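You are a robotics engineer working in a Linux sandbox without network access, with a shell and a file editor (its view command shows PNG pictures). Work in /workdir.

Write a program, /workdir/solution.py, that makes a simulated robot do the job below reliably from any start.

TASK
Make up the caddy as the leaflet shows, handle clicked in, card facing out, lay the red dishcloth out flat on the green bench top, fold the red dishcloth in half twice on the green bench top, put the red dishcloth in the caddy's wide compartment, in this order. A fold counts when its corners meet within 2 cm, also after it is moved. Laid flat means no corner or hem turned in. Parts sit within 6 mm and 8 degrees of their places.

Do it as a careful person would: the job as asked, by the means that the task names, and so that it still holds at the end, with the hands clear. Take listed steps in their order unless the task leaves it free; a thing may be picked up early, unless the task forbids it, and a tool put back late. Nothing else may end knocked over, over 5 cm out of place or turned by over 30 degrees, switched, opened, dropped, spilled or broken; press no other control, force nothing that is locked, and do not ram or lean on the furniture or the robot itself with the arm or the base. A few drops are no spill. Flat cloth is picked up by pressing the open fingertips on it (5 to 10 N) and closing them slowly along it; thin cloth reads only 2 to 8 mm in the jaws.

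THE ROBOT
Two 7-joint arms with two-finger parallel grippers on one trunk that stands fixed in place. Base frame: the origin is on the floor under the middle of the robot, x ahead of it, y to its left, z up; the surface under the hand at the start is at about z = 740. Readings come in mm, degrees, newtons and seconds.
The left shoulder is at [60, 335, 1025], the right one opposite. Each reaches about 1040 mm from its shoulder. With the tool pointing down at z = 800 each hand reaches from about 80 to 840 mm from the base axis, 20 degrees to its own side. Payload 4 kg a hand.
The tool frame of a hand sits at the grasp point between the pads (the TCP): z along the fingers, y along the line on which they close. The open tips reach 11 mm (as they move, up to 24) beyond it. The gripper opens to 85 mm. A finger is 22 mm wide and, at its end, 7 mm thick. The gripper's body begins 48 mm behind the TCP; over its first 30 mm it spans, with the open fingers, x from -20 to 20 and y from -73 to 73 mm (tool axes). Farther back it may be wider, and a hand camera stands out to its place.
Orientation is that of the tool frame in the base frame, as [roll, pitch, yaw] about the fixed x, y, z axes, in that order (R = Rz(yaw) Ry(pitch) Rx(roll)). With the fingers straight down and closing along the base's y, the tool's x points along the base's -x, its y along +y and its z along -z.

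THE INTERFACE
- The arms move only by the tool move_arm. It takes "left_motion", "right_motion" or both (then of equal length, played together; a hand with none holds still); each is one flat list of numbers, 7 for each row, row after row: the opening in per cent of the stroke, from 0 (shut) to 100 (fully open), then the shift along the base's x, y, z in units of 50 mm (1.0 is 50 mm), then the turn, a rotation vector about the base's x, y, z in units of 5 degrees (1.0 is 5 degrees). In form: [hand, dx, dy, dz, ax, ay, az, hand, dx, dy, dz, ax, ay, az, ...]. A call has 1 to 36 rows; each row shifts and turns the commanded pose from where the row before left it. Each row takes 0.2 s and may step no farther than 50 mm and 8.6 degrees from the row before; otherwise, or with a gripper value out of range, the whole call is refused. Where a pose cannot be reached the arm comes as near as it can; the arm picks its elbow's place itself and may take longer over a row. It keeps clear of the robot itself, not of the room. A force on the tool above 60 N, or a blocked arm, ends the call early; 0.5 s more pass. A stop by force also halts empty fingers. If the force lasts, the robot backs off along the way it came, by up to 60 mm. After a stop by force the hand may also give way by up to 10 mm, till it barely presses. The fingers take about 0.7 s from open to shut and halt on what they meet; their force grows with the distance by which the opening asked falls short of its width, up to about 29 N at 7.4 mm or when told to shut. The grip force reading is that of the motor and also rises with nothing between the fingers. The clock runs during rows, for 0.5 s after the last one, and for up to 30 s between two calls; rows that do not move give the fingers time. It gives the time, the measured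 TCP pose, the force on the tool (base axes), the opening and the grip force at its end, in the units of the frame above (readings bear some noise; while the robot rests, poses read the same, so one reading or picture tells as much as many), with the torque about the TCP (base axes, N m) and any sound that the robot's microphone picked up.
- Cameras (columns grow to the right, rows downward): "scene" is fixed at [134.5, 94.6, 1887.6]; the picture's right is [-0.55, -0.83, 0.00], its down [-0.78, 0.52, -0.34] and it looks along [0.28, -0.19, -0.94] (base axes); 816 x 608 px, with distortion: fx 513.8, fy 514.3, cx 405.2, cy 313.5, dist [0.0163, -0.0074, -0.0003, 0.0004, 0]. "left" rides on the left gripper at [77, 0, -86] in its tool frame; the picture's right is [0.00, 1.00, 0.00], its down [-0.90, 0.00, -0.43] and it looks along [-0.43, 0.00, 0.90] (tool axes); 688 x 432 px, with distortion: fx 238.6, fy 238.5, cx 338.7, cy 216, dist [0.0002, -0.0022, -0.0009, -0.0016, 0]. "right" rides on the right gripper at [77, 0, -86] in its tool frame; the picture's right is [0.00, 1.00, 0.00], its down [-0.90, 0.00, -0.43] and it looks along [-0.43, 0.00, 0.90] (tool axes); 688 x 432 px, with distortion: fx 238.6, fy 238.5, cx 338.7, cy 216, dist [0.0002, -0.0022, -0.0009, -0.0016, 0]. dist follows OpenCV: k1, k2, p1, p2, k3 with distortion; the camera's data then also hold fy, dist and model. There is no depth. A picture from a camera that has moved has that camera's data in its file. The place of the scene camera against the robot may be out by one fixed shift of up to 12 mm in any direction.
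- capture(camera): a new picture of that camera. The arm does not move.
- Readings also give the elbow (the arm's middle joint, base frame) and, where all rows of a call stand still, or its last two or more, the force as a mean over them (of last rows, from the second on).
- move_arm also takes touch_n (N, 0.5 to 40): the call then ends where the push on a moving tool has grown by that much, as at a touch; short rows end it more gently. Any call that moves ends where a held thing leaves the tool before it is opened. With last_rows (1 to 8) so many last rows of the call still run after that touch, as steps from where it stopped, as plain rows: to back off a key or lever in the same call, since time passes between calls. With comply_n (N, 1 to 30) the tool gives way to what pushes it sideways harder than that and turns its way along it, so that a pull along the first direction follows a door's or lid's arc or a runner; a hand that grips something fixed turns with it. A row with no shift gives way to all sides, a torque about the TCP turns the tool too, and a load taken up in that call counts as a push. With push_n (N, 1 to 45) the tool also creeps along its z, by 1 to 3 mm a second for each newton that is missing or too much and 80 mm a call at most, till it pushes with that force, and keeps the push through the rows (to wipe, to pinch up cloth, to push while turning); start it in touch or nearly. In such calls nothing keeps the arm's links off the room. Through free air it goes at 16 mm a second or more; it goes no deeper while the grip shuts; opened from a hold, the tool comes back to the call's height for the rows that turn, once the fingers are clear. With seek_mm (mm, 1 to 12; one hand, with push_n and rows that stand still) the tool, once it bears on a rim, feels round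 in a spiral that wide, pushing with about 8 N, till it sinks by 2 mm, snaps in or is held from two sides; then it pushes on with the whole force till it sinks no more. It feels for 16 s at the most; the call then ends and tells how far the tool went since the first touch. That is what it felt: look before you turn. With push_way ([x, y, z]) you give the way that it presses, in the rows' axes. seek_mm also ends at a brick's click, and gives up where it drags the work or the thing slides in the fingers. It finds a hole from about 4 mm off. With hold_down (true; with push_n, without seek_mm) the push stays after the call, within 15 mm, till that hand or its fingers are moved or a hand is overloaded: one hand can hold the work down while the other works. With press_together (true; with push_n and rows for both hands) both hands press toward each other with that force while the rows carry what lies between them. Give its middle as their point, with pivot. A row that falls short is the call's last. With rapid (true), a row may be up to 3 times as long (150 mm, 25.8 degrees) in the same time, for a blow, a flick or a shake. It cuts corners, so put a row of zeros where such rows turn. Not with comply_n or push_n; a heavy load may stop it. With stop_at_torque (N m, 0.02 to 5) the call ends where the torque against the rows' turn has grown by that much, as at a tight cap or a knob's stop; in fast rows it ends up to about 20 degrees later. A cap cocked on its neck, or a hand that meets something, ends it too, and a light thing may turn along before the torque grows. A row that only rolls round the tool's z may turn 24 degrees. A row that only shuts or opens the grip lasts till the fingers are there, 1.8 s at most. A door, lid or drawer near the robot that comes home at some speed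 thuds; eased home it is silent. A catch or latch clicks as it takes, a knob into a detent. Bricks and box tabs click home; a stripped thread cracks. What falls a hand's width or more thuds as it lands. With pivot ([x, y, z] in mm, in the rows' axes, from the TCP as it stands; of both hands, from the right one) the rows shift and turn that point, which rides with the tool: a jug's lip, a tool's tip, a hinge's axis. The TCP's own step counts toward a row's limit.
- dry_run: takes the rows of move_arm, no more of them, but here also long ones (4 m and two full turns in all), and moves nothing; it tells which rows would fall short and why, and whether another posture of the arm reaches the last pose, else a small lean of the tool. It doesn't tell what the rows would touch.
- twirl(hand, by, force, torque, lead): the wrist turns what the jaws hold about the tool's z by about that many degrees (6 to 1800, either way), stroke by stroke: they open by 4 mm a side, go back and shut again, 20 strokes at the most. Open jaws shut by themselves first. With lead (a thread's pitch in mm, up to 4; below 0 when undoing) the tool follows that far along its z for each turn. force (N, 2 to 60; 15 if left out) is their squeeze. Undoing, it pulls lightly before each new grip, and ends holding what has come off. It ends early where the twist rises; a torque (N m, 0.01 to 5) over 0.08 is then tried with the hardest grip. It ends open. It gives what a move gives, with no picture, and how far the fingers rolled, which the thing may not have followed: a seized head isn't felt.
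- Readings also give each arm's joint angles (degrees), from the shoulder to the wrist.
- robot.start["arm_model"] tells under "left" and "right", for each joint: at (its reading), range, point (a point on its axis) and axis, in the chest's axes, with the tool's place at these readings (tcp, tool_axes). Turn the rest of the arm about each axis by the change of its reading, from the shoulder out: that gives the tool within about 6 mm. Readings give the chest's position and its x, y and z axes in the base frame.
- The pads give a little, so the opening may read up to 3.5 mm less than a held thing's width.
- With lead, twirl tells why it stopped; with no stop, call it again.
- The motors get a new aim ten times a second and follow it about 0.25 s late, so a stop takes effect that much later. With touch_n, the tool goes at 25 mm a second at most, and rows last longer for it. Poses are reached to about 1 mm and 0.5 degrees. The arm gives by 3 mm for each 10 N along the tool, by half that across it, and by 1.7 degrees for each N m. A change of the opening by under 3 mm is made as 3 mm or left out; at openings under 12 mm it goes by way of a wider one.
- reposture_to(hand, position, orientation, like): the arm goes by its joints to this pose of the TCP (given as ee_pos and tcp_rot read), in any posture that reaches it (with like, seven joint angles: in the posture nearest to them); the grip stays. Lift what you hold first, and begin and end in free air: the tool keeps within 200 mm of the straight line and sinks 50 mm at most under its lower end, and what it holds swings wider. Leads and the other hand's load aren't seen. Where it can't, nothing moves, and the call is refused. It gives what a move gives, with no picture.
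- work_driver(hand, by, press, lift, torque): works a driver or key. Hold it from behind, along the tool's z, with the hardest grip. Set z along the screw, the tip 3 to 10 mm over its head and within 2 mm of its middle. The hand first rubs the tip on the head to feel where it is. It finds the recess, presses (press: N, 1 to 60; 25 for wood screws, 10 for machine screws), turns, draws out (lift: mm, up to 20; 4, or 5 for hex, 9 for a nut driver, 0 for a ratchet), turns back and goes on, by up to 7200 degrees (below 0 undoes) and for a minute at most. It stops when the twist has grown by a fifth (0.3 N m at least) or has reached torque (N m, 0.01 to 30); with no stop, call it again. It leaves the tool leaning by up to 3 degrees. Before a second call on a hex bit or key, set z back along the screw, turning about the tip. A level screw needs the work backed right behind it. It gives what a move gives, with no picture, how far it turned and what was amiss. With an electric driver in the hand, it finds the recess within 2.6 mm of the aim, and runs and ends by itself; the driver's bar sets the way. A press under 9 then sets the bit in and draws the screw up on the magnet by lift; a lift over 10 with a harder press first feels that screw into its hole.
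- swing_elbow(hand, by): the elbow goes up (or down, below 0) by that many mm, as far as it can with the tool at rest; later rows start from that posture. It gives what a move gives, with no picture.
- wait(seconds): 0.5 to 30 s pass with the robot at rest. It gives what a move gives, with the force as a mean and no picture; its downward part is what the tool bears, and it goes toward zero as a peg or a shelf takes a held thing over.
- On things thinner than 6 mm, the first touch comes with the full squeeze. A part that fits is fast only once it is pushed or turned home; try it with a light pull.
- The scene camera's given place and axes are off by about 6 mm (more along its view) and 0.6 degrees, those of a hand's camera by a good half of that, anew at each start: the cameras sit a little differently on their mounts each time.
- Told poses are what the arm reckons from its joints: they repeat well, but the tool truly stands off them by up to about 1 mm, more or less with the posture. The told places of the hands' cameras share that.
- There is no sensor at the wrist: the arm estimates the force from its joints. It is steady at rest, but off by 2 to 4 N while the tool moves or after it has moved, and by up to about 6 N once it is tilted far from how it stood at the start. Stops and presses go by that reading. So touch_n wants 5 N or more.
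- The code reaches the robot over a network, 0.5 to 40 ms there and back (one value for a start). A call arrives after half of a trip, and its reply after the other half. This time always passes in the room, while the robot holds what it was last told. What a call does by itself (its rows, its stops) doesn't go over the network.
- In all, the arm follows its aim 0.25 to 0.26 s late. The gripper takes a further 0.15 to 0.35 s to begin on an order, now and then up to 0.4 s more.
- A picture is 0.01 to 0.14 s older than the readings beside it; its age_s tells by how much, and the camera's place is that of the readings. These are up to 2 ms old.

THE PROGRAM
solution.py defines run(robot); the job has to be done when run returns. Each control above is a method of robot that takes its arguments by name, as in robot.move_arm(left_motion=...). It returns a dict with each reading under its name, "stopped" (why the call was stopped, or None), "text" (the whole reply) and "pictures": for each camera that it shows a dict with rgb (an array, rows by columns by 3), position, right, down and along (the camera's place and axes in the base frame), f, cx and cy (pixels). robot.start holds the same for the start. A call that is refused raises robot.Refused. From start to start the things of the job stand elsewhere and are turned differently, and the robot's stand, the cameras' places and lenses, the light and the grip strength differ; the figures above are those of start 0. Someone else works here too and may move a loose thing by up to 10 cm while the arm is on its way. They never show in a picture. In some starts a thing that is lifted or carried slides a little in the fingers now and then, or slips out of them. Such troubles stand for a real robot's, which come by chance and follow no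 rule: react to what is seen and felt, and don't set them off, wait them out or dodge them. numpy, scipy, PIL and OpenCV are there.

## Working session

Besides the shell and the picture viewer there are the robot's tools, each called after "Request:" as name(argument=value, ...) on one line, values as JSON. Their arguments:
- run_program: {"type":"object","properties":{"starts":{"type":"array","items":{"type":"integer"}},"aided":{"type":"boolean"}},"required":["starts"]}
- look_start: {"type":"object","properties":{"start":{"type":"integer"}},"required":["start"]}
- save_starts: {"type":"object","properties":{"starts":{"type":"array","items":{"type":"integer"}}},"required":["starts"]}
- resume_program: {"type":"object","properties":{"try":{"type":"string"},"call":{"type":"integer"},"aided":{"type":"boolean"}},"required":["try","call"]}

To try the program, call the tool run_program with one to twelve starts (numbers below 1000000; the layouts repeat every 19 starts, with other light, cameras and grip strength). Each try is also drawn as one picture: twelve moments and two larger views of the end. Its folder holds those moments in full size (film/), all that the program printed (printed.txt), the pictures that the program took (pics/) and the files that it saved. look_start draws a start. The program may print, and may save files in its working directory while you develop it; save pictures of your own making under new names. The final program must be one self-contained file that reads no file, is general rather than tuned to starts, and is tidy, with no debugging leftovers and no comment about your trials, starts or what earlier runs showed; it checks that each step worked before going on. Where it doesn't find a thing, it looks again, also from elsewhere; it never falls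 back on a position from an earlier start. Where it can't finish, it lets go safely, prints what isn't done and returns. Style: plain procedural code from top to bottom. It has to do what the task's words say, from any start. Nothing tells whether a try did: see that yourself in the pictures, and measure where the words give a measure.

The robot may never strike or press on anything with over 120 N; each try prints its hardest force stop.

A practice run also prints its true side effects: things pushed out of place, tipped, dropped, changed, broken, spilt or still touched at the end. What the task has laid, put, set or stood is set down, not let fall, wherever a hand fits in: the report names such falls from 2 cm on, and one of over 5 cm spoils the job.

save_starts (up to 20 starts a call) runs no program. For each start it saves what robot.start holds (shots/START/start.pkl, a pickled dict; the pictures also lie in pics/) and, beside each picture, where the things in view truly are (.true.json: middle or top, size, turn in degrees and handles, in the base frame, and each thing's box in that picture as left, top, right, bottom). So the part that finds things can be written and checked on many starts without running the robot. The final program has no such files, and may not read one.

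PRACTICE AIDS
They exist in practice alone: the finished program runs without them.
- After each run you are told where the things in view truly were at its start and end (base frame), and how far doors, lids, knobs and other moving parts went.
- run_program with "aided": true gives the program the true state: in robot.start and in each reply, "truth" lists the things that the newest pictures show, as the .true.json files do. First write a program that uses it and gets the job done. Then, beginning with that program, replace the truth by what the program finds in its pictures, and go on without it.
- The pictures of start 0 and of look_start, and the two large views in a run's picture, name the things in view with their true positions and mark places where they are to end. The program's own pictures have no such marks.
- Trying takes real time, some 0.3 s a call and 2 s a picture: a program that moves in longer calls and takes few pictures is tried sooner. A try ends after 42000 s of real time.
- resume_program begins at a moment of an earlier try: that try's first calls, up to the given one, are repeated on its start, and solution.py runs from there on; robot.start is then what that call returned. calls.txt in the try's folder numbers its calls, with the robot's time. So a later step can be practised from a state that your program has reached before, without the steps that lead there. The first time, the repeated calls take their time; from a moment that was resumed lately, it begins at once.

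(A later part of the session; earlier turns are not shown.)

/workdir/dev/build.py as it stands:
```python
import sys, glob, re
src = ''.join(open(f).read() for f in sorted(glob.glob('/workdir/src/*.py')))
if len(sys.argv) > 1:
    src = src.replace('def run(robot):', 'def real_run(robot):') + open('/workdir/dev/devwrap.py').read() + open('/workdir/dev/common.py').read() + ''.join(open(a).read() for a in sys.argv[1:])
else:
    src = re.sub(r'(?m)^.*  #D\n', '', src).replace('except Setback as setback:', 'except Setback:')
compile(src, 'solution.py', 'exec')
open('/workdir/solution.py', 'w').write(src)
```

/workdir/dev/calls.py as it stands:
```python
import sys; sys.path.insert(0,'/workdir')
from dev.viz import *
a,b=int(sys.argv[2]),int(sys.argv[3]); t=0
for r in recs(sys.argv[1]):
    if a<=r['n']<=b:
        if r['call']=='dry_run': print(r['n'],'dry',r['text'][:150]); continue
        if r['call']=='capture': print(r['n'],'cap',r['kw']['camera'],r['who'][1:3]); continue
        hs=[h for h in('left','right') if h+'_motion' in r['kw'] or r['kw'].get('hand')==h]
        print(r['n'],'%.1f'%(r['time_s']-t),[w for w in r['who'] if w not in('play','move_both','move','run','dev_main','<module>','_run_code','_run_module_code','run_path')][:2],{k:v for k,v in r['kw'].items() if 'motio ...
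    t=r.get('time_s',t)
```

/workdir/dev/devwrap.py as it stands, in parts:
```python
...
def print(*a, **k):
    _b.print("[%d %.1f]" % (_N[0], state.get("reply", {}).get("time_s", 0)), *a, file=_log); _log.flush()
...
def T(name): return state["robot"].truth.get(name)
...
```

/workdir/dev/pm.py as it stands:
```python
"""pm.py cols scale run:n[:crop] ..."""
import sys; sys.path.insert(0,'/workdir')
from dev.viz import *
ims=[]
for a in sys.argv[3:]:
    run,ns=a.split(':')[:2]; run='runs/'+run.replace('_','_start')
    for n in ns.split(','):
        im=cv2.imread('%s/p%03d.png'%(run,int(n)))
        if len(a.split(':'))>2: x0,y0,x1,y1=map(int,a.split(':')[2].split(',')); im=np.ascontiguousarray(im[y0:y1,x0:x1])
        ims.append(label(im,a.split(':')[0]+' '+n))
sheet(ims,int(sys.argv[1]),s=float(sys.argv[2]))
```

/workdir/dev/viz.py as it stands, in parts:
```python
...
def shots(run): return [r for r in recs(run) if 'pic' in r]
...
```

```bash
cd /workdir; cat src/d_see_parts.py
```

```text
# ---------------------------------------------------------------- seeing rigid things

def on(place, xy):
    """A point or points of a thing's own frame on the bench; a place is x, y and yaw."""
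    xy = np.asarray(xy, float)
    return place[:2] + xy[..., :1] * heading(place[2]) + xy[..., 1:2] * heading(place[2] + 90)


def edge(start, end, outward, drop, spacing=7.0):
    """Samples of a straight edge: point, tangent, outward way, and the height of the side below it."""
    start, end = np.array(start, float), np.array(end, float)
    count = max(2, int(np.linalg.norm(end - start) / spacing))
    return [[*point, *unit(end - start), *outward, drop] for point in np.linspace(start, end, count)]


def box(half_x, half_y, z, drop, corner=3.0):
    ends = [edge((s * half_x, corner - half_y, z), (s * half_x, half_y - corner, z), (s, 0, 0), drop, min(7, half_y / 3))
            for s in (-1, 1)]
    sides = [edge((corner - half_x, s * half_y, z), (half_x - corner, s * half_y, z), (0, s, 0), drop) for s in (-1, 1)]
    return sum(ends + sides, [])


def ring(x, y, z, radius, drop, outward=1):
    ways = [heading(angle) for angle in range(0, 360, 15)]
    return [[x + radius * w[0], y + radius * w[1], z, *left_of(w), 0, *(outward * w), 0, drop] for w in ways]


def outline_of(name):
    """A thing's edges over its foot, the colour that sets it off, and the contrast to be expected."""
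    if name == "caddy":
        edges = [e for e in box(154.3, 104.5, 40, 40, 14) if not (abs(e[0] - 50) < 42 and e[7] > 0)]
        edges += edge((18, 135.2, 36), (82, 135.2, 36), (0, 1, 0), 36, 4)
        for s in (-1, 1):
            edges += edge((50 + s * 36, 114, 36), (50 + s * 36, 131, 36), (s, 0, 0), 36, 4)
        return np.array([e for e in edges if e[0] > -48 or "insert" not in state]), "teal", 0.25
    if name == "insert":
        edges = box(40, 98, 30, 30) + sum((ring(HOLE_X, y, 30, r, 2, -1) for y, r in HOLES.values()), [])
        return np.array(edges), "white", 0.4
    if name == "handle":
        edges = edge((-3, -52, 130), (-3, 52, 130), (0, 0, 1), 0)
        for s in (-1, 1):
            edges += edge((0, s * 91.5, 40), (0, s * 91.5, 80), (0, s, 0), 0, 4)
            edges += edge((-3, s * 60.3, 94), (-3, s * 60.3, 122), (0, s, 0), 0, 4)
            edges += edge((-3, s * 66, 85), (-3, s * 86, 85), (0, 0, 1), 0)
        return np.array(edges), "teal", 0.3
    if name == "card":
        ends = [edge((x, 0, 38), (x, 0, 50), (np.sign(x), 0, 0), 0, 3) for x in (-45, 45)]
        return np.array(sum(ends, []) + edge((-42, 0, 55), (42, 0, 55), (0, 0, 1), 0)), "pale", 0.2
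    edges, colour, contrast = {"brush": (ring(0, 0, 45, 21.5, 3), "wood", 0.1),
                               "tub": (ring(0, 0, 99, 23.5, 20), "white", 0.4),
                               "bottle": (ring(0, 0, 128, 12.3, 10), "white", 0.5),
                               "pad": (box(31, 10, 49, 20), "green", 0.25)}[name]
    return np.array(edges), colour, contrast


def colour_map(picture, colour):
    """How much each pixel has of a colour, measured against the brightness round it."""
    rgb = cv2.GaussianBlur(picture["rgb"].astype(np.float32), (0, 0), 0.7)
    return rgb @ np.float32(COLOURS[colour]) / (cv2.GaussianBlur(rgb.mean(2), (0, 0), 8) + 10)


def placed(edges, place, foot):
    """The points, tangents and outward ways of edges in the base frame."""
    turn = turn_matrix([0, 0, place[2]])
    return edges[:, :3] @ turn.T + [place[0], place[1], foot], edges[:, 3:6] @ turn.T, edges[:, 6:9] @ turn.T


def search(picture, name, foot, near, radius, turn):
    """The place, within a radius and a turn of another, at which a thing's outline shows best."""
    edges, colour, contrast = outline_of(name)
    image = colour_map(picture, colour)[:picture["free rows"] + 10]
    size = np.linalg.norm(edges[:, :2], axis=1).max()
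    step = 4.0 if size > 150 else 1.5
    margin, count = int(size / step) + 4, 2 * int(radius / step) + 1
    half = (margin + count // 2) * step
    plans, best = {}, (-1.0, near)

    def window(point):
        z = round(point[2])
        if z not in plans:
            plans[z] = plan_view(picture, image, near, half, z, step, np.nan)
        j, i = margin + np.round(point[:2] / step).astype(int)
        return plans[z][i:i + count, j:j + count]

    for yaw in near[2] + np.linspace(-turn, turn, 2 * int(np.radians(turn) * size / step / 2) + 1):
        points, _, outward = placed(edges[::1 + len(edges) // 80], [0, 0, yaw], foot)
        steps = [window(p - 1.6 * step * w) - window(p + 1.6 * step * w) for p, w in zip(points, outward)]
        score = np.nan_to_num(np.clip(np.array(steps) / contrast, -1, 1)).mean(0)
        i, j = np.unravel_index(score.argmax(), score.shape)
        if score[i, j] > best[0]:
            best = score[i, j], np.array([*(near[:2] + step * (np.array([j, i]) - count // 2)), yaw])
    return best[1]


def find_edges(picture, image, edges, place, foot, reach, contrast):
    """For the edges that the camera sees free: which they are, their normals, and the pixels where they lie."""
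    points, tangent, outward = placed(edges, place, foot)
    pixels = project(picture, points)
    normal = (project(picture, points + tangent) - pixels)[:, ::-1] * [1, -1]
    normal *= np.sign(np.sum(normal * (project(picture, points + outward) - pixels), 1))[:, None]
    normal /= np.linalg.norm(normal, axis=1)[:, None] + 1e-9
    to_camera = picture["position"] - points
    free = edges[:, 9] * np.sum(to_camera * outward, 1) < 0.6 * to_camera[:, 2]
    free &= (np.abs(pixels[:, 0] - picture["cx"]) < 330) & (pixels[:, 1] > 5) & (pixels[:, 1] < picture["free rows"])
    ticks = np.arange(-reach - 1, reach + 1.1, 0.25)
    lines = (pixels[:, None] + ticks[:, None] * normal[:, None]).astype(np.float32)
    profile = cv2.remap(image, lines[..., 0], lines[..., 1], cv2.INTER_CUBIC)
    fall, ticks = profile[:, :-8] - profile[:, 8:], ticks[4:-4]
    peak = fall.argmax(1)
    weights = np.clip(fall - 0.7 * fall.max(1)[:, None], 1e-9, None) * (np.abs(ticks - ticks[peak, None]) < 2)
    seen = free & (fall.max(1) > 0.3 * contrast) & (peak > 0) & (peak < len(ticks) - 1)
    offset = weights @ ticks / weights.sum(1)
    return seen, normal[seen], (pixels + offset[:, None] * normal)[seen], free


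def fit(pictures, name, foot, place, calibrate=False):
    """Fits a thing's outline to pictures: its place, the share of agreeing edges on its worst axis, and the camera's mount."""
    edges, colour, contrast = outline_of(name)
    images = [colour_map(picture, colour) for picture in pictures]
    leeway = np.array([200, 200, 50, 1.0] + ([3, 3, 3, 0.2, 0.2, 0.2] if calibrate else []))
    change = np.zeros(len(leeway))

    def views(change):
        return [remounted(picture, change[4:]) if calibrate else picture for picture in pictures]

    def misses(change):
        points = placed(edges, place + change[:3], foot)[0]
        return np.concatenate([np.sum((project(view, points[seen]) - pixels) * normal, 1) + change[3]
                               for view, (seen, normal, pixels, _) in zip(views(change), found)])

    for reach in (9, 6, 3, 2) if calibrate else (5, 3, 2):
        found = [find_edges(view, image, edges, place + change[:3], foot, reach, contrast)
                 for view, image in zip(views(change), images)]
        change = least_squares(lambda c: np.append(misses(c), c / leeway), change, loss="soft_l1", f_scale=0.3).x
    facing = np.abs(edges[:, 6:9])
    agreeing = (np.abs(misses(change)) < 1) @ np.concatenate([facing[f[0]] for f in found])
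    due = np.maximum(sum(f[3] @ facing for f in found), facing.sum(0) / 4)
    return place + change[:3], min(agreeing[due > 0] / due[due > 0]), change[4:]


def spot(picture, name, foot, near, radius, turn):
    """A thing's place in a picture, or None where it does not show well; of two likely places, the nearer counts."""
    turn = 0 if name in HOLES else turn
    fits = [fit([picture], name, foot, search(picture, name, foot, near, *leeway), not picture["calibrated"])
            for leeway in ((15, min(turn, 6)), (radius, turn))]
    place, share, _ = max(fits, key=lambda found: found[1] - np.linalg.norm((found[0] - near)[:2]) / 1000)
    print("spot", name, place, "%.2f" % share, ERR(name, place))  #D
    if name in HOLES:
        place[2] = near[2]
    return place if share > 0.55 else None


def caddy_unmoved():
    """Whether those edges of the caddy that the left hand has in view are where they were."""
    edges, colour, contrast = outline_of("caddy")
    picture = take("left")
    seen, _, _, free = find_edges(picture, colour_map(picture, colour), edges, state["caddy"], BENCH_Z, 3, contrast)
    print("unmoved", seen.sum(), free.sum())  #D
    return seen.sum() > 0.4 * free.sum() + 2


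def locate(hand, name, foot, near):
    """Finds a thing from above, with a held part kept high; where it does not show, from higher up and other sides."""
    aim, turn, z = VIEWS[name]
    z = max(z, here(hand)[2]) if hand in state["holds"] else z
    height = foot + outline_of(name)[0][:, 2].mean()
    views = [(0, 0, 100, 15), (0, 90, 170, 60), (-45, 60, 170, 90), (45, 60, 170, 90)]
    for _ in range(6):
        swing, rise, radius, leeway = views[0]
        picture = look(hand, [*on(near, aim), height], z + rise, near[2] + turn + swing)
        place = spot(picture, name, foot, near, radius, leeway)
        if place is None:
            views = views[1:] + views[:1]
        elif rise or np.linalg.norm((place - near)[:2]) > 25:
            near, views = place, sorted(views, key=lambda view: view[1])
        else:
            return place
    raise Trouble(f"the {name} is not to be seen")


def calibrate(hand, caddy):
    """Finds how a hand's camera sits on its mount, and the caddy's place, from five views of its rim."""
    views = [((0, 100), 960, 180), ((0, -60), 1000, 180), ((0, -10), 930, 90), ((0, 60), 960, 10), ((50, 90), 910, 110)]
    for _ in range(3):
        pictures = [look(hand, [*(caddy[:2] + shift), BENCH_Z + 40], z, 180 + SIDE_OF[hand] * (yaw - 180))
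                    for shift, z, yaw in views]
        place, share, mount = fit(pictures, "caddy", BENCH_Z, caddy, calibrate=True)
        print("calibrate", hand, place, "%.2f" % share, mount, ERR("caddy", place))  #D
        if share > 0.7:
            state["mount"][hand] = mount
            return place
        caddy = locate(hand, "caddy", BENCH_Z, caddy)
    raise Trouble("the caddy is not to be seen")


def bench_corner(picture):
    """The bench top's front right corner, a finger's breadth inside of where its green begins."""
    def first_rise(slope):
        return np.flatnonzero(slope > 0.4 * slope.max())[0] + 15

    red, green, blue = np.moveaxis(picture["rgb"].astype(np.float32) + 20, 2, 0)
    middle, half = np.array([400, -400]), 400
    plan = plan_view(picture, np.log(green * green / (red * blue)), middle, half, BENCH_Z)
    along_y, along_x = np.gradient(cv2.GaussianBlur(np.clip(plan, 0, 0.25), (0, 0), 4))
    front = 170 + first_rise(np.median(along_x[400:750, 170:450], 0))
    return middle - half + [front, 100 + first_rise(np.median(along_y[100:500, front + 20:front + 250], 1))]
```

```bash
cd /workdir; for k in 57 65 60; do echo "== $k"; sed -n '/===== insert/,$p' runs/044_start$k/log.txt | cut -c1-200 | head -16; done; python dev/pm.py 3 0.9 044_57:$(ls runs/044_start57/p0*.png | sed 's/.*p0*\([0-9]*\).png/\1/' | awk '$1>44' | head -3 | paste -sd,) 044_60:$(ls runs/044_start60/p0*.png | sed 's/.*p0*\([0-9]*\).png/\1/' | tail -8 | head -3 | paste -sd,)
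```

```text
== 57
[41 77.9] ===== insert
[43 81.1] spot caddy [ 371.  -288.1  -90.6] 0.94 [ 0.3  1.9 -0.6]
[45 85.0] spot insert [435.1 284.8  -4.8] 0.56 [ 0.1 -0.2 -0.8]
[48 91.6] grip insert 50.1 [-0.2 -0.1 -0.3  0.1  0.2 -0. ]
[50 92.7] STOP stopped in row 3 (left hand): the held thing left the tool; the commanded pose is now the measured one
[51 95.1] SLIPPED [457.6 281.9 943.  175.2  15.2  -1.1] (array([-566. ,   83.2,   88. ]), 11, [746.0, 819.0])
[54 100.1] spot caddy [ 371.4 -288.1  -90.5] 0.88 [ 0.6  1.9 -0.5]
[56 104.6] spot insert [454.2 276.4  -1.9] 0.48 [0.2 0.4 0.1]
[58 107.2] spot insert [454.2 277.4  -2. ] 0.64 [0.2 1.4 0. ]
[60 110.9] spot insert [455.1 276.2  -1.7] 0.43 [1.1 0.2 0.3]
[62 113.5] spot insert [455.4 276.8  -2. ] 0.64 [ 1.4  0.8 -0. ]
[64 119.6] spot insert [455.1 276.4  -1.7] 0.51 [1.1 0.4 0.3]
[66 122.2] spot insert [455.5 276.6  -2.1] 0.63 [ 1.5  0.6 -0.1]
[70 135.7] Stopped, as the insert is not to be seen. Not done: making up the caddy; laying the dishcloth out flat; folding it twice; putting it in the caddy.
[70 135.7] PARTS {'insert': (array([-566. ,   83.2,   88. ]), 11, [746.0, 819.0]), 'handle': (array([-570. ,  130.2,   86. ]), 1, [746.0, 876.0]), 'brush': (array([-511. ,  -40.8,   -4. ]), 0, [746.0,
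== 65
[41 79.2] ===== insert
[43 82.4] spot caddy [ 468.9 -174.5  -90. ] 1.00 [-0.3  0.5 -0. ]
[45 86.7] spot insert [537.6 458.1   3.1] 0.99 [0.6 0.1 0.1]
[48 93.1] grip insert 49.9 [-1.1  0.   0.5  0.1  0.1  0. ]
[50 94.2] STOP stopped in row 3 (left hand): the held thing left the tool; the commanded pose is now the measured one
[51 96.6] SLIPPED [560.5 459.5 942.1 183.2  14.7   1. ] (array([-636. ,   88.8,   94. ]), 14, [746.0, 821.0])
[54 102.4] spot caddy [ 469.3 -174.4  -89.9] 1.00 [0.1 0.6 0.1]
[56 106.7] spot insert [559.  461.9   3.9] 0.32 [ 1.   0.9 -0.1]
[58 108.6] spot insert [559.4 462.    3.9] 0.54 [ 1.4  1.  -0.1]
[60 113.9] spot insert [561.2 462.8   4. ] 0.43 [ 3.2  1.8 -0. ]
[62 121.0] spot insert [559.5 461.6   3.8] 0.40 [ 1.5  0.6 -0.2]
[64 128.1] spot insert [559.2 462.2   3.8] 0.35 [ 1.2  1.2 -0.2]
[66 130.0] spot insert [559.4 461.8   3.9] 0.52 [ 1.4  0.8 -0.1]
[70 142.0] Stopped, as the insert is not to be seen. Not done: making up the caddy; laying the dishcloth out flat; folding it twice; putting it in the caddy.
[70 142.0] PARTS {'insert': (array([-636. ,   88.8,   94. ]), 14, [746.0, 821.0]), 'handle': (array([-637. ,  132.8,   93. ]), 0, [746.0, 876.0]), 'brush': (array([-556. ,  -28.2,    3. ]), 0, [746.0,
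== 60
[41 83.4] ===== insert
[43 86.7] spot caddy [ 370.  -212.   -90.5] 0.98 [ 0.2 -0.  -0.5]
[45 90.7] spot insert [450.8 404.7   2.9] 1.00 [ 0.8  0.7 -0.1]
[48 97.4] grip insert 50.0 [-0.1 -1.4  0.6  0.2  0.2 -0.1]
[52 103.3] unmoved 64 64
[55 109.2] seat insert [-0.3  0.  11.9  0.2 -0.2  0.3] [-0.8  0.9  0.4] (array([-106.1,    1.5,   -1. ]), 18, [752.0, 828.0])
[58 112.8] home insert lean 15 (array([-106.1,    1.5,   -1. ]), 19, [749.0, 828.0])
[60 114.3] spot insert [ 372.  -100.5  -90.3] 0.25 [ 2.  -1.5 -0.3]
[62 116.3] spot insert [372.  -99.3 -90.2] 0.31 [ 2.  -0.3 -0.2]
[64 121.1] spot insert [ 371.6 -101.6  -90.2] 0.31 [ 1.6 -2.6 -0.2]
[66 127.5] spot insert [ 369.8 -101.1  -90.3] 0.32 [-0.2 -2.1 -0.3]
[68 134.7] spot insert [ 372.3 -100.4  -90.3] 0.29 [ 2.3 -1.4 -0.3]
[70 136.7] spot insert [372.1 -99.3 -90.2] 0.28 [ 2.1 -0.3 -0.2]
[74 148.2] Stopped, as the insert is not to be seen. Not done: making up the caddy; laying the dishcloth out flat; folding it twice; putting it in the caddy.
[74 148.2] PARTS {'insert': (array([-106.1,    1.5,   -1. ]), 19, [749.0, 828.0]), 'handle': (array([-610.5,  155.4,   92. ]), 0, [746.0, 876.0]), 'brush': (array([-532.3,   -7. ,    2. ]), 0, [746.0,
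```

View /workdir/pics/a.png

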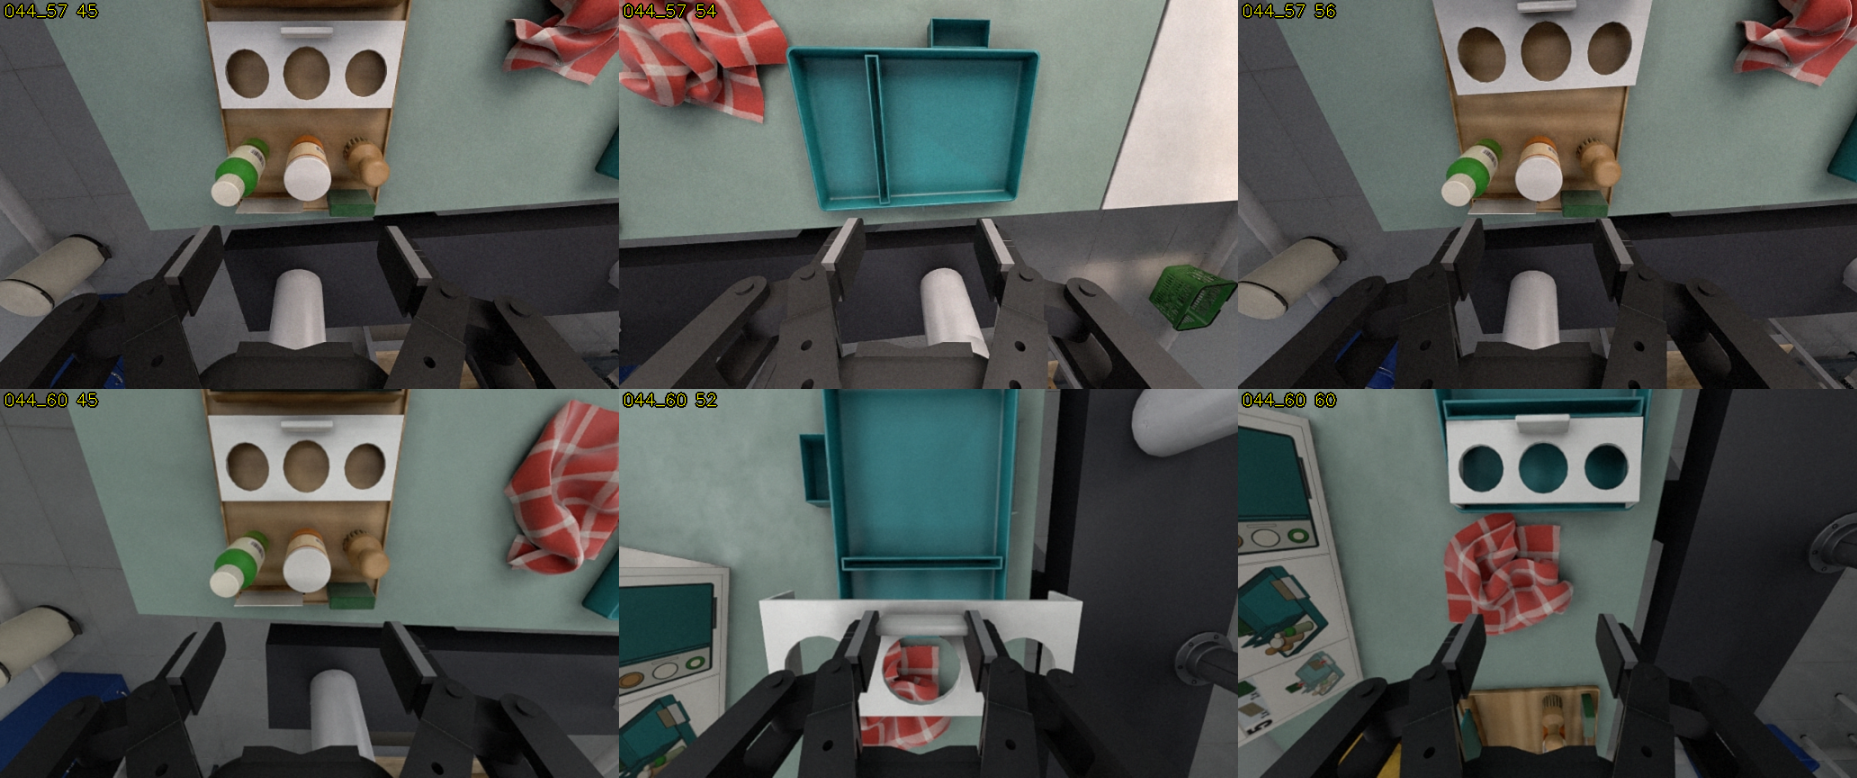

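```bash
cd /workdir; for f in runs/0{38,42,43,44}_*/log.txt; do awk -v f=$(dirname $f | sed 's/runs.//') '/=====/{p=$NF} /STATE/{exit} /left the tool/{s=$0} /SLIPPED/{print f, p, substr(s,1,42), "|", substr($0,1,150)}' $f; done; echo; grep -h "seat insert" runs/0{42,43,44}_*/log.txt | sed 's/.*seat insert//' | awk '{print}' | cut -c1-130 | grep -v "), [01], " 
```

```text
038_start28 pad [158 288.4] STOP stopped in row 7 (left ha | [158 290.6] SLIPPED [317.8  60.8 959.1 217.   -6.1  -1.4] (array([-206.9,  341.8,   54. ]), 130, [480.0, 548.0])
038_start30 card [130 245.8] STOP stopped in row 16 (left h | [130 250.0] SLIPPED [ 261.  -219.3  869.2   89.7    0.     0.4] (array([  49. , -109.2,   -1. ]), 1, [752.0, 807.0])
042_start31 card [138 245.8] STOP stopped in row 3 (left ha | [138 247.1] SLIPPED [267.4 535.1 845.7  96.2  -0.    0.1] (array([-635. , -102.2,    6. ]), 0, [746.0, 801.0])
042_start37 bottle [120 218.2] STOP stopped in row 3 (left ha | [120 219.3] SLIPPED [356.5 465.  914.   88.9  -0.3  -0.2] (array([-752. ,  -18.2,   -1. ]), 0, [746.0, 875.0])
043_start47 card [139 241.2] STOP stopped in row 12 (left h | [140 245.2] SLIPPED [348.9   0.  948.6  88.2  -3.4   0. ] (array([-278. ,  -45.8,   -6. ]), 90, [740.0, 741.0])
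043_start49 insert [51 102.2] STOP stopped in row 3 (left han | [52 104.8] SLIPPED [464.7 443.7 942.2 175.6  15.2  -1.3] (array([-616. ,   85.2,   85. ]), 0, [746.0, 796.0])
043_start51 handle [82 144.9] STOP stopped in row 3 (left han | [83 147.4] SLIPPED [526.8 407.5 909.2 272.7   0.1   0.1] (array([-673. ,  156.2,   93. ]), 0, [746.0, 876.0])
043_start51 pad [196 347.1] STOP stopped in row 6 (left ha | [197 350.1] SLIPPED [363.2 157.2 943.8 215.   -5.9   0. ] (array([-116. ,  444.8,  128. ]), 90, [740.0, 760.0])
044_start57 insert [50 92.7] STOP stopped in row 3 (left hand | [51 95.1] SLIPPED [457.6 281.9 943.  175.2  15.2  -1.1] (array([-566. ,   83.2,   88. ]), 11, [746.0, 819.0])
044_start65 insert [50 94.2] STOP stopped in row 3 (left hand | [51 96.6] SLIPPED [560.5 459.5 942.1 183.2  14.7   1. ] (array([-636. ,   88.8,   94. ]), 14, [746.0, 821.0])

 [-0.4 -0.6 34.9 -0.1 -0.   0.1] [-0.5  1.  -0.3] (array([-107. ,   -0.8,    0. ]), 5, [774.0, 830.0])
 [-0.3  0.  11.9  0.2 -0.2  0.3] [-0.8  0.9  0.4] (array([-106.1,    1.5,   -1. ]), 18, [752.0, 828.0])
 [ 1.4 -0.8 34.9 -0.1 -0.   0.2] [0.6 0.5 0.9] (array([-106. ,    1.2,    0. ]), 7, [770.0, 830.0])
 [-0.3  1.5 33.  -0.1  0.3 -0.3] [-0.3  0.9 -0.5] (array([-108. ,    0.2,    0. ]), 8, [767.0, 830.0])
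```

```bash
cd /workdir; cat dev/viz.py | head -60; cat dev/v6.py; sed -n '/===== pad/,$p' runs/042_start32/log.txt | cut -c1-200 | head -12;  sed -n '/===== pad/,$p' runs/043_start51/log.txt | cut -c1-200 | head -14; grep -n "def TRUE" -A14 dev/build.py
```

```text
import cv2, numpy as np, pickle, glob
def load(f): return pickle.load(open(f,'rb'))['pic']
def bgr(p): return np.ascontiguousarray(p['rgb'][:,:,::-1])
def sheet(ims, cols, out='pics/a.png', s=1.0):
    ims=[cv2.resize(i,None,fx=s,fy=s,interpolation=cv2.INTER_AREA if s<1 else cv2.INTER_CUBIC) if s!=1 else i for i in ims]
    H=max(i.shape[0] for i in ims); W=max(i.shape[1] for i in ims)
    rows=(len(ims)+cols-1)//cols
    o=np.zeros((rows*H,cols*W,3),np.uint8)
    for k,i in enumerate(ims): o[k//cols*H:k//cols*H+i.shape[0],k%cols*W:k%cols*W+i.shape[1]]=i
    cv2.imwrite(out,o)
def project(p, P):
    d = np.asarray(P, float) - p['position']
    z = d @ p['along']; x = d @ p['right'] / z; y = d @ p['down'] / z
    k1, k2, p1, p2, k3 = p['dist']; r2 = x*x + y*y; g = 1 + k1*r2 + k2*r2*r2
    return np.stack([p['cx'] + p['f']*(x*g + 2*p1*x*y + p2*(r2 + 2*x*x)), p['cy'] + p['fy']*(y*g + p1*(r2 + 2*y*y) + 2*p2*x*y)], -1)
def ortho(p, c, half, z=741, res=1.0, yaw=0):
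    """x up, y left"""
    t = np.arange(half, -half, -res); X, Y = np.meshgrid(t, t, indexing='ij')
    a = np.radians(yaw); X, Y = X*np.cos(a) - Y*np.sin(a), X*np.sin(a) + Y*np.cos(a)
    uv = project(p, np.stack([X + c[0], Y + c[1], np.full_like(X, z)], -1)).astype(np.float32)
    return cv2.remap(bgr(p), uv[..., 0], uv[..., 1], cv2.INTER_CUBIC)
def recs(run):
    o = []
    with open(run + '/rec.pkl', 'rb') as f:
        while True:
            try: r = pickle.load(f)
            except EOFError: break
            if 'pic' in r: r['file'] = run + '/p%03d.png' % r['n']
            o.append(r)
    return o
def pic(r):
    p = dict(r['pic']); p['rgb'] = np.ascontiguousarray(cv2.imread(r['file'])[:, :, ::-1]); p['position']=np.array(p['position'],float); p['free rows']=245; p['axes']=np.stack([p[k] for k in ('right','down','along')],1); return p
def shots(run): return [r for r in recs(run) if 'pic' in r]
def tr(r, name): return next((t for t in r.get('truth', []) if t['name'] == name), None)
def label(im, s): cv2.putText(im, s, (4, 18), 0, .6, (0, 0, 0), 3); cv2.putText(im, s, (4, 18), 0, .6, (0, 255, 255), 1); return im
def lib():
    g = {}; exec(''.join(open(f).read() for f in sorted(glob.glob('/workdir/src/*.py'))), g)
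    import types; m = types.ModuleType('m'); m.__dict__.update(g); return m
def planar(p, O, A, B, ra, rb, res=0.25, grid=10):
    """image on the plane O + a A + b B; a to the right, b up"""
    a = np.arange(ra[0], ra[1], res); b = np.arange(rb[1], rb[0], -res); X, Y = np.meshgrid(a, b)
    uv = project(p, np.asarray(O) + X[..., None]*np.asarray(A) + Y[..., None]*np.asarray(B)).astype(np.float32)
    im = cv2.remap(bgr(p), uv[..., 0], uv[..., 1], cv2.INTER_CUBIC)
    if grid:
        for v in range(int(np.ceil(ra[0]/grid))*grid, int(ra[1]), grid):
            x = int((v-ra[0])/res); cv2.line(im, (x, 0), (x, 6), (0, 0, 255), 1)
            if v % (2*grid) == 0: cv2.putText(im, str(v), (x-10, 18), 0, .38, (0, 0, 255), 1)
            for w in range(int(np.ceil(rb[0]/grid))*grid, int(rb[1]), grid):
                y = int((rb[1]-w)/res); im[min(y, im.shape[0]-1), min(x, im.shape[1]-1)] = (0, 0, 255); 
                cv2.circle(im, (x, y), 1, (0, 0, 255), -1) if v % (2*grid) == 0 and w % (2*grid) == 0 else None
        for w in range(int(np.ceil(rb[0]/grid))*grid, int(rb[1]), grid):
            y = int((rb[1]-w)/res); cv2.line(im, (0, y), (6, y), (0, 0, 255), 1)
            if w % (2*grid) == 0: cv2.putText(im, str(w), (8, y+4), 0, .38, (0, 0, 255), 1)
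    return im
def axes2(yaw):
    a = np.radians(yaw); return np.array([np.cos(a), np.sin(a), 0]), np.array([-np.sin(a), np.cos(a), 0])
"""offline check of spot() on recorded pictures: v6.py names runs-glob jitter"""
import sys,re,glob; sys.path.insert(0,'/workdir')
from dev.viz import *
g={}; exec(''.join(open(f).read() for f in sorted(glob.glob('/workdir/src/*.py')))+open('/workdir/dev/devwrap.py').read().replace('_log = open("log.txt", "w")','_log=open("/dev/null","w")'),g)
np.set_printoptions(precision=1,suppress=True,linewidth=200)
rng=np.random.default_rng(0); names=sys.argv[1].split(','); jit=float(sys.argv[3]); res={}
for run in sorted(glob.glob('runs/'+sys.argv[2])):
    log=open(run+'/log.txt').read()
    spots={int(m[1]):m[2] for m in re.finditer(r'\[(\d+) [\d.]+\] spot (\w+)',log)}
    cal={m[2]:(int(m[1]),np.array(m[3].split(),float)) for m in re.finditer(r'\[(\d+) [\d.]+\] calibrate (\w+) \[.*?\] [\d.]+ \[(.*?)\]',log)}
    m=re.search(r'\[(\d+) [\d.]+\] home insert',log); nins=int(m[1]) if m else 1e9
    class R: truth={}
    g['state']['robot']=R; last=None
    for r in recs(run):
        for t in r.get('truth',[]) or []: R.truth[t['name']]=t
        if 'left_width' in r: last=r
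        name=spots.get(r['n'])
        if 'pic' not in r or name not in names: continue
        cam=r['kw']['camera']; p=pic(r); p['calibrated']=cam in cal and cal[cam][0]<r['n']
        hold=last[cam+'_grasp_force']>8
        p['free rows']=245-35*hold
        if p['calibrated']: p=g['remounted'](p,cal[cam][1])
        g['state'].pop('insert',None)
        if r['n']>nins: g['state']['insert']=1
        true=g['tplace'](name); z=R.truth[g['NAMES'][name]]['foot_top_z'][0]
        foot=740 if name=='caddy' else 744 if name=='insert' and r['n']>nins else 746
        if abs(z-foot)>4: continue
        near=true+[*rng.uniform(-jit,jit,2),rng.uniform(-5,5)]
        sv='survey' in r['who']
        pl,sh,_=g['fit']([p],name,foot,g['search'](p,name,foot,near,220 if sv else 100,0 if name in g['HOLES'] else 180 if sv and name=='caddy' else 15),not p['calibrated'])
        e=g['ERR'](name,pl); 
        if name in g['HOLES']: e[2]=0
        key=(name,'survey' if sv else 'hold' if hold else 'free','loaded' if r['n']>nins and name in('caddy','insert') else '')
        res.setdefault(key,[]).append((np.linalg.norm(e[:2]),abs(e[2]),sh))
        if sh<0.6 or np.linalg.norm(e[:2])>(9 if sv else 3.5): print(run[5:],r['n'],key,e,'%.2f'%sh)
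for k,v in res.items():
    v=np.array(v); ok=v[:,2]>0.55; print(k,len(v),'accepted',ok.sum(),'err med/max %.1f %.1f'%(np.median(v[ok,0]),v[ok,0].max()),'yaw %.1f'%v[ok,1].max(),'share med %.2f'%np.median(v[:,2]))
[179 320.8] ===== pad
[181 325.7] spot caddy [ 366.9 -262.5   -0.4] 1.00 [-1.1  1.3 -0.4]
[183 330.4] spot pad [295.4 335.6 -87.3] 1.00 [ 0.4  0.6 -0.3]
[186 336.2] grip pad 62.0 [-0.3  0.2  0.2 -0.2  0.2 -0.3]
[189 339.2] STOP stopped in row 6 (left hand): the held thing left the tool; the commanded pose is now the measured one
[191 346.0] Stopped, as row 1 steps farther than a row can; nothing moved. Not done: making up the caddy; laying the dishcloth out flat; folding it twice; putting it in the caddy.
[191 346.0] PARTS {'insert': (array([-110. ,    0.7,   -1. ]), 0, [744.0, 794.0]), 'handle': (array([-58. ,   0.7,   0. ]), 0, [744.0, 874.0]), 'brush': (array([-115. ,   64.8,   -1. ]), 0, [744.0, 83
[186 328.9] ===== pad
[188 333.6] spot caddy [ 368.9 -264.7   -0.2] 1.00 [-2.1  0.  -0.2]
[190 338.4] spot pad [296.2 335.  -87.4] 1.00 [ 0.2 -1.  -0.4]
[193 344.1] grip pad 62.1 [ 0.4 -0.   0.9 -0.   0.2 -0.1]
[196 347.1] STOP stopped in row 6 (left hand): the held thing left the tool; the commanded pose is now the measured one
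[197 350.1] SLIPPED [363.2 157.2 943.8 215.   -5.9   0. ] (array([-116. ,  444.8,  128. ]), 90, [740.0, 760.0])
[200 355.7] spot caddy [ 368.8 -264.2   -0.3] 1.00 [-2.2  0.5 -0.3]
[202 359.0] spot pad [357.2 146.7 -61. ] 0.00 [102.2 -33.3 171. ]
[204 360.9] spot pad [488.7  13.6  18.7] 0.50 [ 233.7 -166.4 -109.3]
[206 363.5] spot pad [375.2 161.7 -61. ] 0.00 [120.2 -18.3 171. ]
[208 367.4] spot pad [ 511.    64.7 -123.5] 0.38 [ 256.  -115.3  108.5]
[210 370.2] spot pad [367.7 164.7 -61. ] 0.00 [112.7 -15.3 171. ]
[212 371.9] spot pad [490.4  13.2   6.6] 0.38 [ 235.4 -166.8 -121.4]
[216 380.9] Stopped, as the pad is not to be seen. Not done: making up the caddy; laying the dishcloth out flat; folding it twice; putting it in the caddy.
```

```bash
cd /workdir; grep PARTS runs/042_start32/log.txt | sed "s/.*'pad'/pad/"; python dev/calls.py runs/043_start51 193 197 j | cut -c1-330;  python dev/calls.py runs/042_start32 186 189 j | cut -c1-330; python dev/calls.py runs/038_start28 155 158 j | cut -c1-330; python dev/pm.py 2 1 043_51:190,200,202,204
```

```text
pad: (array([ 88. , 182.8, -59. ]), 90, [740.0, 760.0])}
193 1.9 ['grip', 'pick_up'] {} l n1 [296.6, 335.0, 806.9] w62.1 F[2.7, 0.2, 1.3] j[-18, 22, -21, 143, 26, 18, -29] 
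194 1.1 ['pick_up', 'install'] {} l n3 [296.1, 335.3, 841.1] w62.1 F[1.5, 3.0, -0.5] j[-27, 16, -30, 140, 18, 27, -21] 
195 1.9 ['travel', 'pick_up'] {} l n3 [296.4, 334.9, 944.5] w62.1 F[1.0, 2.8, -1.0] j[-34, 7, -36, 122, 5, 61, -7] 
196 1.8 ['travel', 'carry_to_seat'] {} l n13 [363.2, 157.1, 943.9] w10.9 F[1.7, 2.1, -1.6] j[21, 16, -7, 108, -1, 61, -63] stopped in row 6 (left hand): the held thing left 
197 1.2 ['travel', 'carry_to_seat'] {'seconds': 0.7} 
186 1.9 ['grip', 'pick_up'] {} l n1 [295.1, 335.8, 806.2] w62.0 F[-0.7, -2.7, 0.1] j[-29, 25, -34, 143, 41, 21, -44] 
187 1.1 ['pick_up', 'install'] {} l n3 [295.2, 335.8, 841.0] w62.0 F[0.2, -0.7, -0.4] j[-40, 20, -47, 140, 31, 30, -36] 
188 1.9 ['travel', 'pick_up'] {} l n3 [295.0, 335.6, 945.1] w62.0 F[-0.7, 1.4, -1.2] j[-48, 11, -54, 121, 9, 63, -13] 
189 1.7 ['travel', 'carry_to_seat'] {} l n13 [366.8, 127.2, 944.3] w49.6 F[-2.0, -0.8, -1.4] j[23, 19, -10, 105, 0, 62, -74] stopped in row 6 (left hand): the held thing left 
155 1.7 ['grip', 'pick_up'] {} l n1 [280.5, 314.5, 806.1] w62.0 F[1.2, -1.8, -0.1] j[3, 21, -2, 144, 2, 17, -1] 
156 1.1 ['pick_up', 'install'] {} l n3 [281.9, 313.6, 842.0] w62.0 F[0.8, -1.5, -1.3] j[2, 14, -2, 141, 1, 28, 0] 
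157 1.3 ['travel', 'pick_up'] {} l n3 [281.1, 313.4, 944.6] w62.0 F[2.3, -1.8, -0.4] j[1, 5, -3, 123, 0, 63, 2] 
158 2.2 ['travel', 'go_to'] {} l n15 [317.8, 60.8, 959.1] w17.2 F[0.6, -1.1, -0.7] j[59, 17, 22, 105, -12, 64, -68] stopped in row 7 (left hand): the held thing left 
```

View /workdir/pics/a.png

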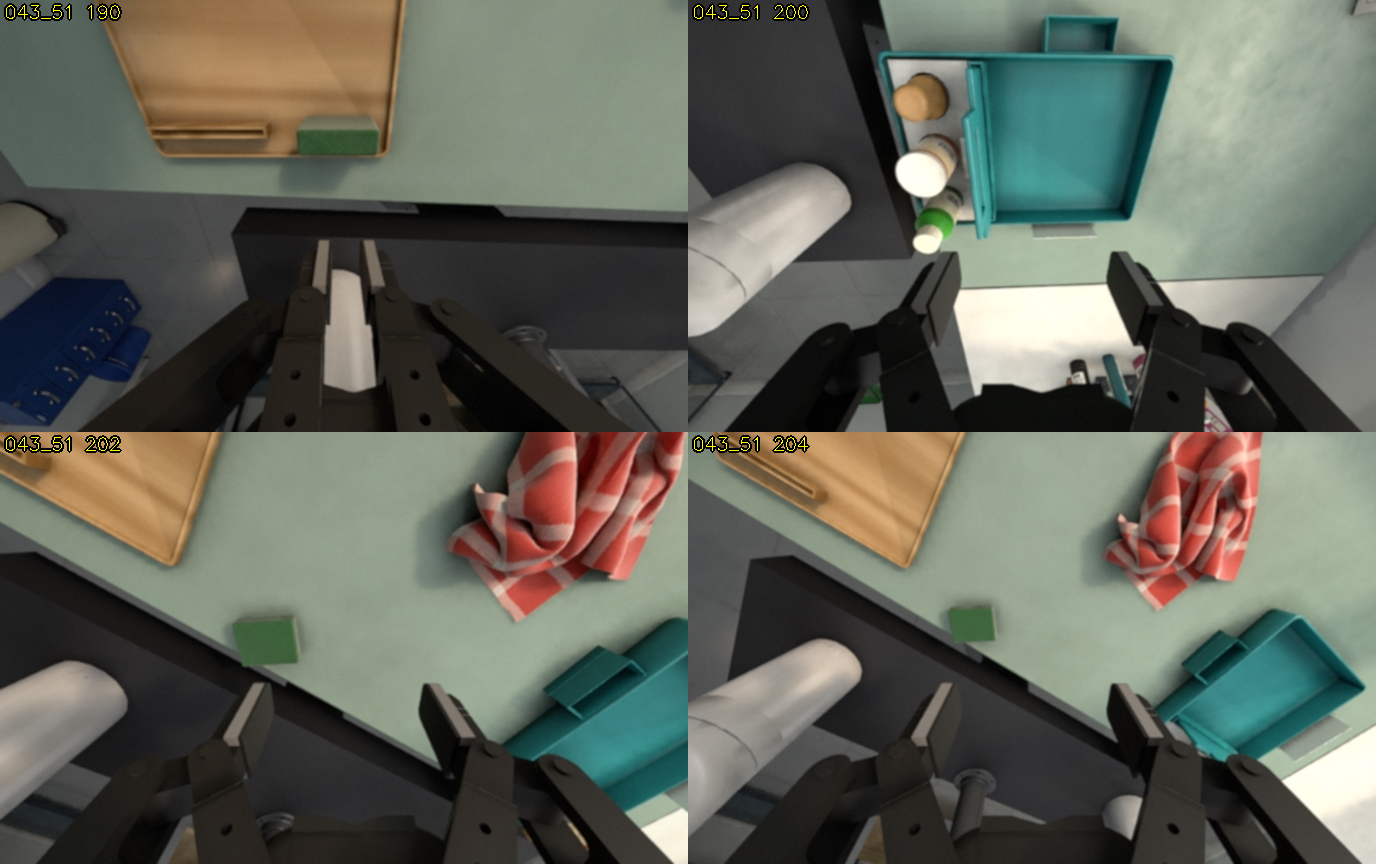

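```bash
cd /workdir; cat > dev/v11.py <<'E'
import sys,re,glob,time; sys.path.insert(0,'/workdir')
from dev.viz import *
g={}; exec(''.join(open(f).read() for f in sorted(glob.glob('/workdir/src/*.py')))+open('/workdir/dev/devwrap.py').read().replace('_log = open("log.txt", "w")','_log=open("/dev/null","w")'),g)
np.set_printoptions(precision=1,suppress=True,linewidth=200)
inner=g['outline_of']; T=[0]
def outline_of(name):
    e,c,k=inner(name); R=g['turn_matrix']([0,-T[0],0]); e=e.copy()
    e[:,:3]=(e[:,:3]-[0,0,30])@R.T+[0,0,30*np.cos(np.radians(T[0]))+40*np.sin(np.radians(T[0]))]; e[:,3:6]=e[:,3:6]@R.T; e[:,6:9]=e[:,6:9]@R.T
    return e,c,k
g['outline_of']=outline_of
for run,foot in (('044_start57',746),('044_start65',746),('044_start60',744)):
    run='runs/'+run; log=open(run+'/log.txt').read()
    spots={int(m[1]):np.array(m[2].split(),float) for m in re.finditer(r'\[(\d+) [\d.]+\] spot insert \[(.*?)\]',log)}
    cal={m[2]:(int(m[1]),np.array(m[3].split(),float)) for m in re.finditer(r'\[(\d+) [\d.]+\] calibrate (\w+) \[.*?\] [\d.]+ \[(.*?)\]',log)}
    for r in shots(run):
        if r['n'] not in spots or r['n']<40 or r['n']>64: continue
        p=g['remounted'](pic(r),cal['left'][1]); out=[]
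        for T[0] in (0,5,10,15,20,25):
            pl,sh,_=g['fit']([p],'insert',foot,spots[r['n']]); out.append('%d:%.2f'%(T[0],sh))
        print(run[-2:],r['n'],out,pl)
E
python dev/v11.py; grep -h "spot insert" runs/04[234]_*/log.txt | awk '{for(i=1;i<=NF;i++) if($i ~ /^[01]\.[0-9][0-9]$/) print $i}' | sort | uniq -c | head -30 | paste -sd' '; grep calibrate runs/044_start57/log.txt
```

```text
57 45 ['0:0.53', '5:0.30', '10:0.14', '15:0.26', '20:0.22', '25:0.17'] [432.1 284.6  -4.7]
57 56 ['0:0.47', '5:0.68', '10:0.65', '15:0.65', '20:0.55', '25:0.40'] [451.  276.3  -1.9]
57 58 ['0:0.64', '5:0.78', '10:0.97', '15:0.77', '20:0.55', '25:0.42'] [451.1 277.6  -1.6]
57 60 ['0:0.42', '5:0.67', '10:0.73', '15:0.72', '20:0.48', '25:0.35'] [451.7 276.4  -1.8]
57 62 ['0:0.64', '5:0.79', '10:0.83', '15:0.86', '20:0.60', '25:0.49'] [451.9 276.6  -1.6]
57 64 ['0:0.50', '5:0.71', '10:0.70', '15:0.67', '20:0.49', '25:0.38'] [451.7 276.3  -1.9]
65 45 ['0:0.99', '5:0.57', '10:0.36', '15:0.42', '20:0.35', '25:0.31'] [534.4 458.    3. ]
65 56 ['0:0.35', '5:0.46', '10:0.69', '15:0.76', '20:0.77', '25:0.50'] [557.  461.5   4.9]
65 58 ['0:0.56', '5:0.66', '10:0.75', '15:0.97', '20:0.95', '25:0.51'] [556.9 461.8   4.5]
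65 60 ['0:0.46', '5:0.64', '10:0.75', '15:0.98', '20:0.91', '25:0.65'] [556.8 461.1   4.1]
65 62 ['0:0.42', '5:0.53', '10:0.78', '15:0.79', '20:0.94', '25:0.56'] [557.2 461.6   4.6]
65 64 ['0:0.30', '5:0.46', '10:0.65', '15:0.76', '20:0.76', '25:0.58'] [557.2 461.4   4.9]
60 45 ['0:1.00', '5:0.89', '10:0.49', '15:0.47', '20:0.40', '25:0.34'] [447.3 404.6   2.9]
60 60 ['0:0.24', '5:0.24', '10:0.22', '15:0.24', '20:0.21', '25:0.31'] [370.4 -98.7 -89.9]
60 62 ['0:0.31', '5:0.34', '10:0.42', '15:0.45', '20:0.43', '25:0.36'] [371.  -98.6 -88.5]
60 64 ['0:0.31', '5:0.34', '10:0.39', '15:0.46', '20:0.37', '25:0.41'] [371.1 -98.9 -88.6]
      1 0.11       1 0.16       2 0.25       1 0.28       1 0.29       2 0.31       2 0.32       1 0.35       1 0.40       2 0.43       1 0.48       1 0.51       1 0.52       1 0.54       1 0.56       1 0.60       3 0.62       3 0.63       9 0.64       6 0.65       4 0.66       5 0.67       5 0.68       2 0.69       1 0.71       3 0.88       5 0.89       6 0.90       1 0.91       5 0.92
[16 36.6] calibrate right [ 419.3 -227.3 -128.8] 0.74 [-3.8 -0.5  4.3 -0.2 -0.1 -0.1] [-1.  -1.8  0.2]
[41 77.9] calibrate left [ 371.6 -289.   -90.4] 0.78 [ 5.7  2.8  7.3  0.4 -0.8 -0.2] [ 0.9  1.  -0.4]
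```

```bash
cd /workdir; grep -H "seat insert" runs/0{42,43,44}_*/log.txt | sed 's/runs.//; s/.log.txt.*seat insert//; s/array//' | awk '{print}' | sed -E 's/\[ *([-0-9.]+) +([-0-9.]+) +([-0-9.]+)[^]]*\] \[[^]]*\]/z \3/' | cut -c1-75 | paste - - ; grep -n "def tplace" -A22 dev/devwrap.py
```

```text
042_start31 z -0.2 (([-109.5,    1.2,    0. ]), 0, [744.0, 794.0])	042_start32 z 34.9 (([-107. ,   -0.8,    0. ]), 5, [774.0, 830.0])
042_start32 z -0.3 (([-110. ,   -0.8,    0. ]), 0, [744.0, 794.0])	042_start33 z 0. (([-108. ,   -0.2,    0. ]), 0, [744.0, 794.0])
042_start34 z -0.8 (([-109. ,   -0.8,    0. ]), 0, [744.0, 794.0])	042_start35 z -0.2 (([-110. ,    0.8,    0. ]), 0, [744.0, 794.0])
042_start36 z 0.8 (([-109. ,    1.8,    0. ]), 0, [744.0, 794.0])	042_start37 z -2. (([-108. ,    1.2,    0. ]), 0, [744.0, 794.0])
042_start38 z -0.2 (([-108.1,    0.6,    0. ]), 0, [744.0, 794.0])	042_start39 z 0.7 (([-109. ,   -0.2,    0. ]), 0, [744.0, 794.0])
042_start40 z 0.1 (([-107. ,   -1.8,    0. ]), 0, [744.0, 794.0])	042_start41 z -0.1 (([-108. ,    0.2,    0. ]), 0, [744.0, 794.0])
042_start42 z 0.1 (([-109. ,    0.2,    0. ]), 0, [744.0, 794.0])	043_start43 z 0.4 (([-110. ,    0.8,    0. ]), 0, [745.0, 796.0])
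043_start44 z -0.2 (([-108. ,    1.2,    0. ]), 0, [744.0, 795.0])	043_start45 z -0.2 (([-106. ,   -0.8,    0. ]), 0, [744.0, 794.0])
043_start46 z -0.3 (([-109. ,    1.2,    0. ]), 0, [744.0, 794.0])	043_start47 z 0.8 (([-110. ,    1.2,    0. ]), 0, [744.0, 795.0])
043_start48 z 0.5 (([-110. ,    1.2,    0. ]), 0, [744.0, 794.0])	043_start49 z 0.1 (([-108. ,    1.2,    0. ]), 0, [744.0, 794.0])
043_start50 z 0.4 (([-109. ,   -0.8,    0. ]), 0, [744.0, 794.0])	043_start51 z 0.2 (([-108. ,    0.2,   -1. ]), 0, [744.0, 794.0])
043_start52 z -0.1 (([-109.5,    2.2,    0. ]), 0, [744.0, 794.0])	043_start53 z 0.1 (([-108. ,    0.2,    0. ]), 0, [744.0, 794.0])
043_start54 z -0.4 (([-109. ,    2.2,    0. ]), 0, [744.0, 794.0])	044_start55 z 0.2 (([-110. ,    1.2,    0. ]), 0, [744.0, 794.0])
044_start56 z -0.4 (([-106. ,    0.8,    0. ]), 0, [744.0, 794.0])	044_start58 z -0.4 (([-109. ,    0.2,    0. ]), 0, [744.0, 794.0])
044_start59 z 0.4 (([-109. ,    1.2,    0. ]), 0, [744.0, 794.0])	044_start60 z 11.9 (([-106.1,    1.5,   -1. ]), 18, [752.0, 828.0])
044_start61 z 0. (([-107. ,    1.2,    0. ]), 0, [744.0, 794.0])	044_start62 z 0.4 (([-108. ,    0.2,    0. ]), 0, [744.0, 794.0])
044_start63 z -0.1 (([-109. ,    1.8,    0. ]), 0, [744.0, 794.0])	044_start64 z 34.9 (([-106. ,    1.2,    0. ]), 7, [770.0, 830.0])
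044_start64 z 33. (([-108. ,    0.2,    0. ]), 8, [767.0, 830.0])	044_start64 z -0.3 (([-109. ,    1.2,    0. ]), 0, [744.0, 794.0])
044_start66 z 0.2 (([-108. ,    0.2,    0. ]), 0, [744.0, 794.0])	
47:def tplace(name):
48-    t = T(NAMES[name])
49-    if not t: return np.full(3, np.nan)
50-    p = np.array([*t["centre"][:2], t["yaw"]], float)
51-    if name == "caddy":
52-        w = T("caddy's wide compartment"); p[:2] = on(p, (0, -11.5))
53-        if w: p[:2] = (p[:2] + on(np.array([*w["top"][:2], p[2]]), (-50, 0))) / 2
54-    return p
55-def ERR(name, place):
56-    d = place - tplace(name); d[2] = wrap(d[2]); return d
57-def TRUE(name):
58-    t = T(NAMES[name])
59-    if not t: return None
60-    c = tplace("caddy"); d = tplace(name) - c
61-    return np.array([d[:2] @ heading(c[2]), d[:2] @ heading(c[2] + 90), wrap(d[2])]), t["tilt"], t["foot_top_z"]
```

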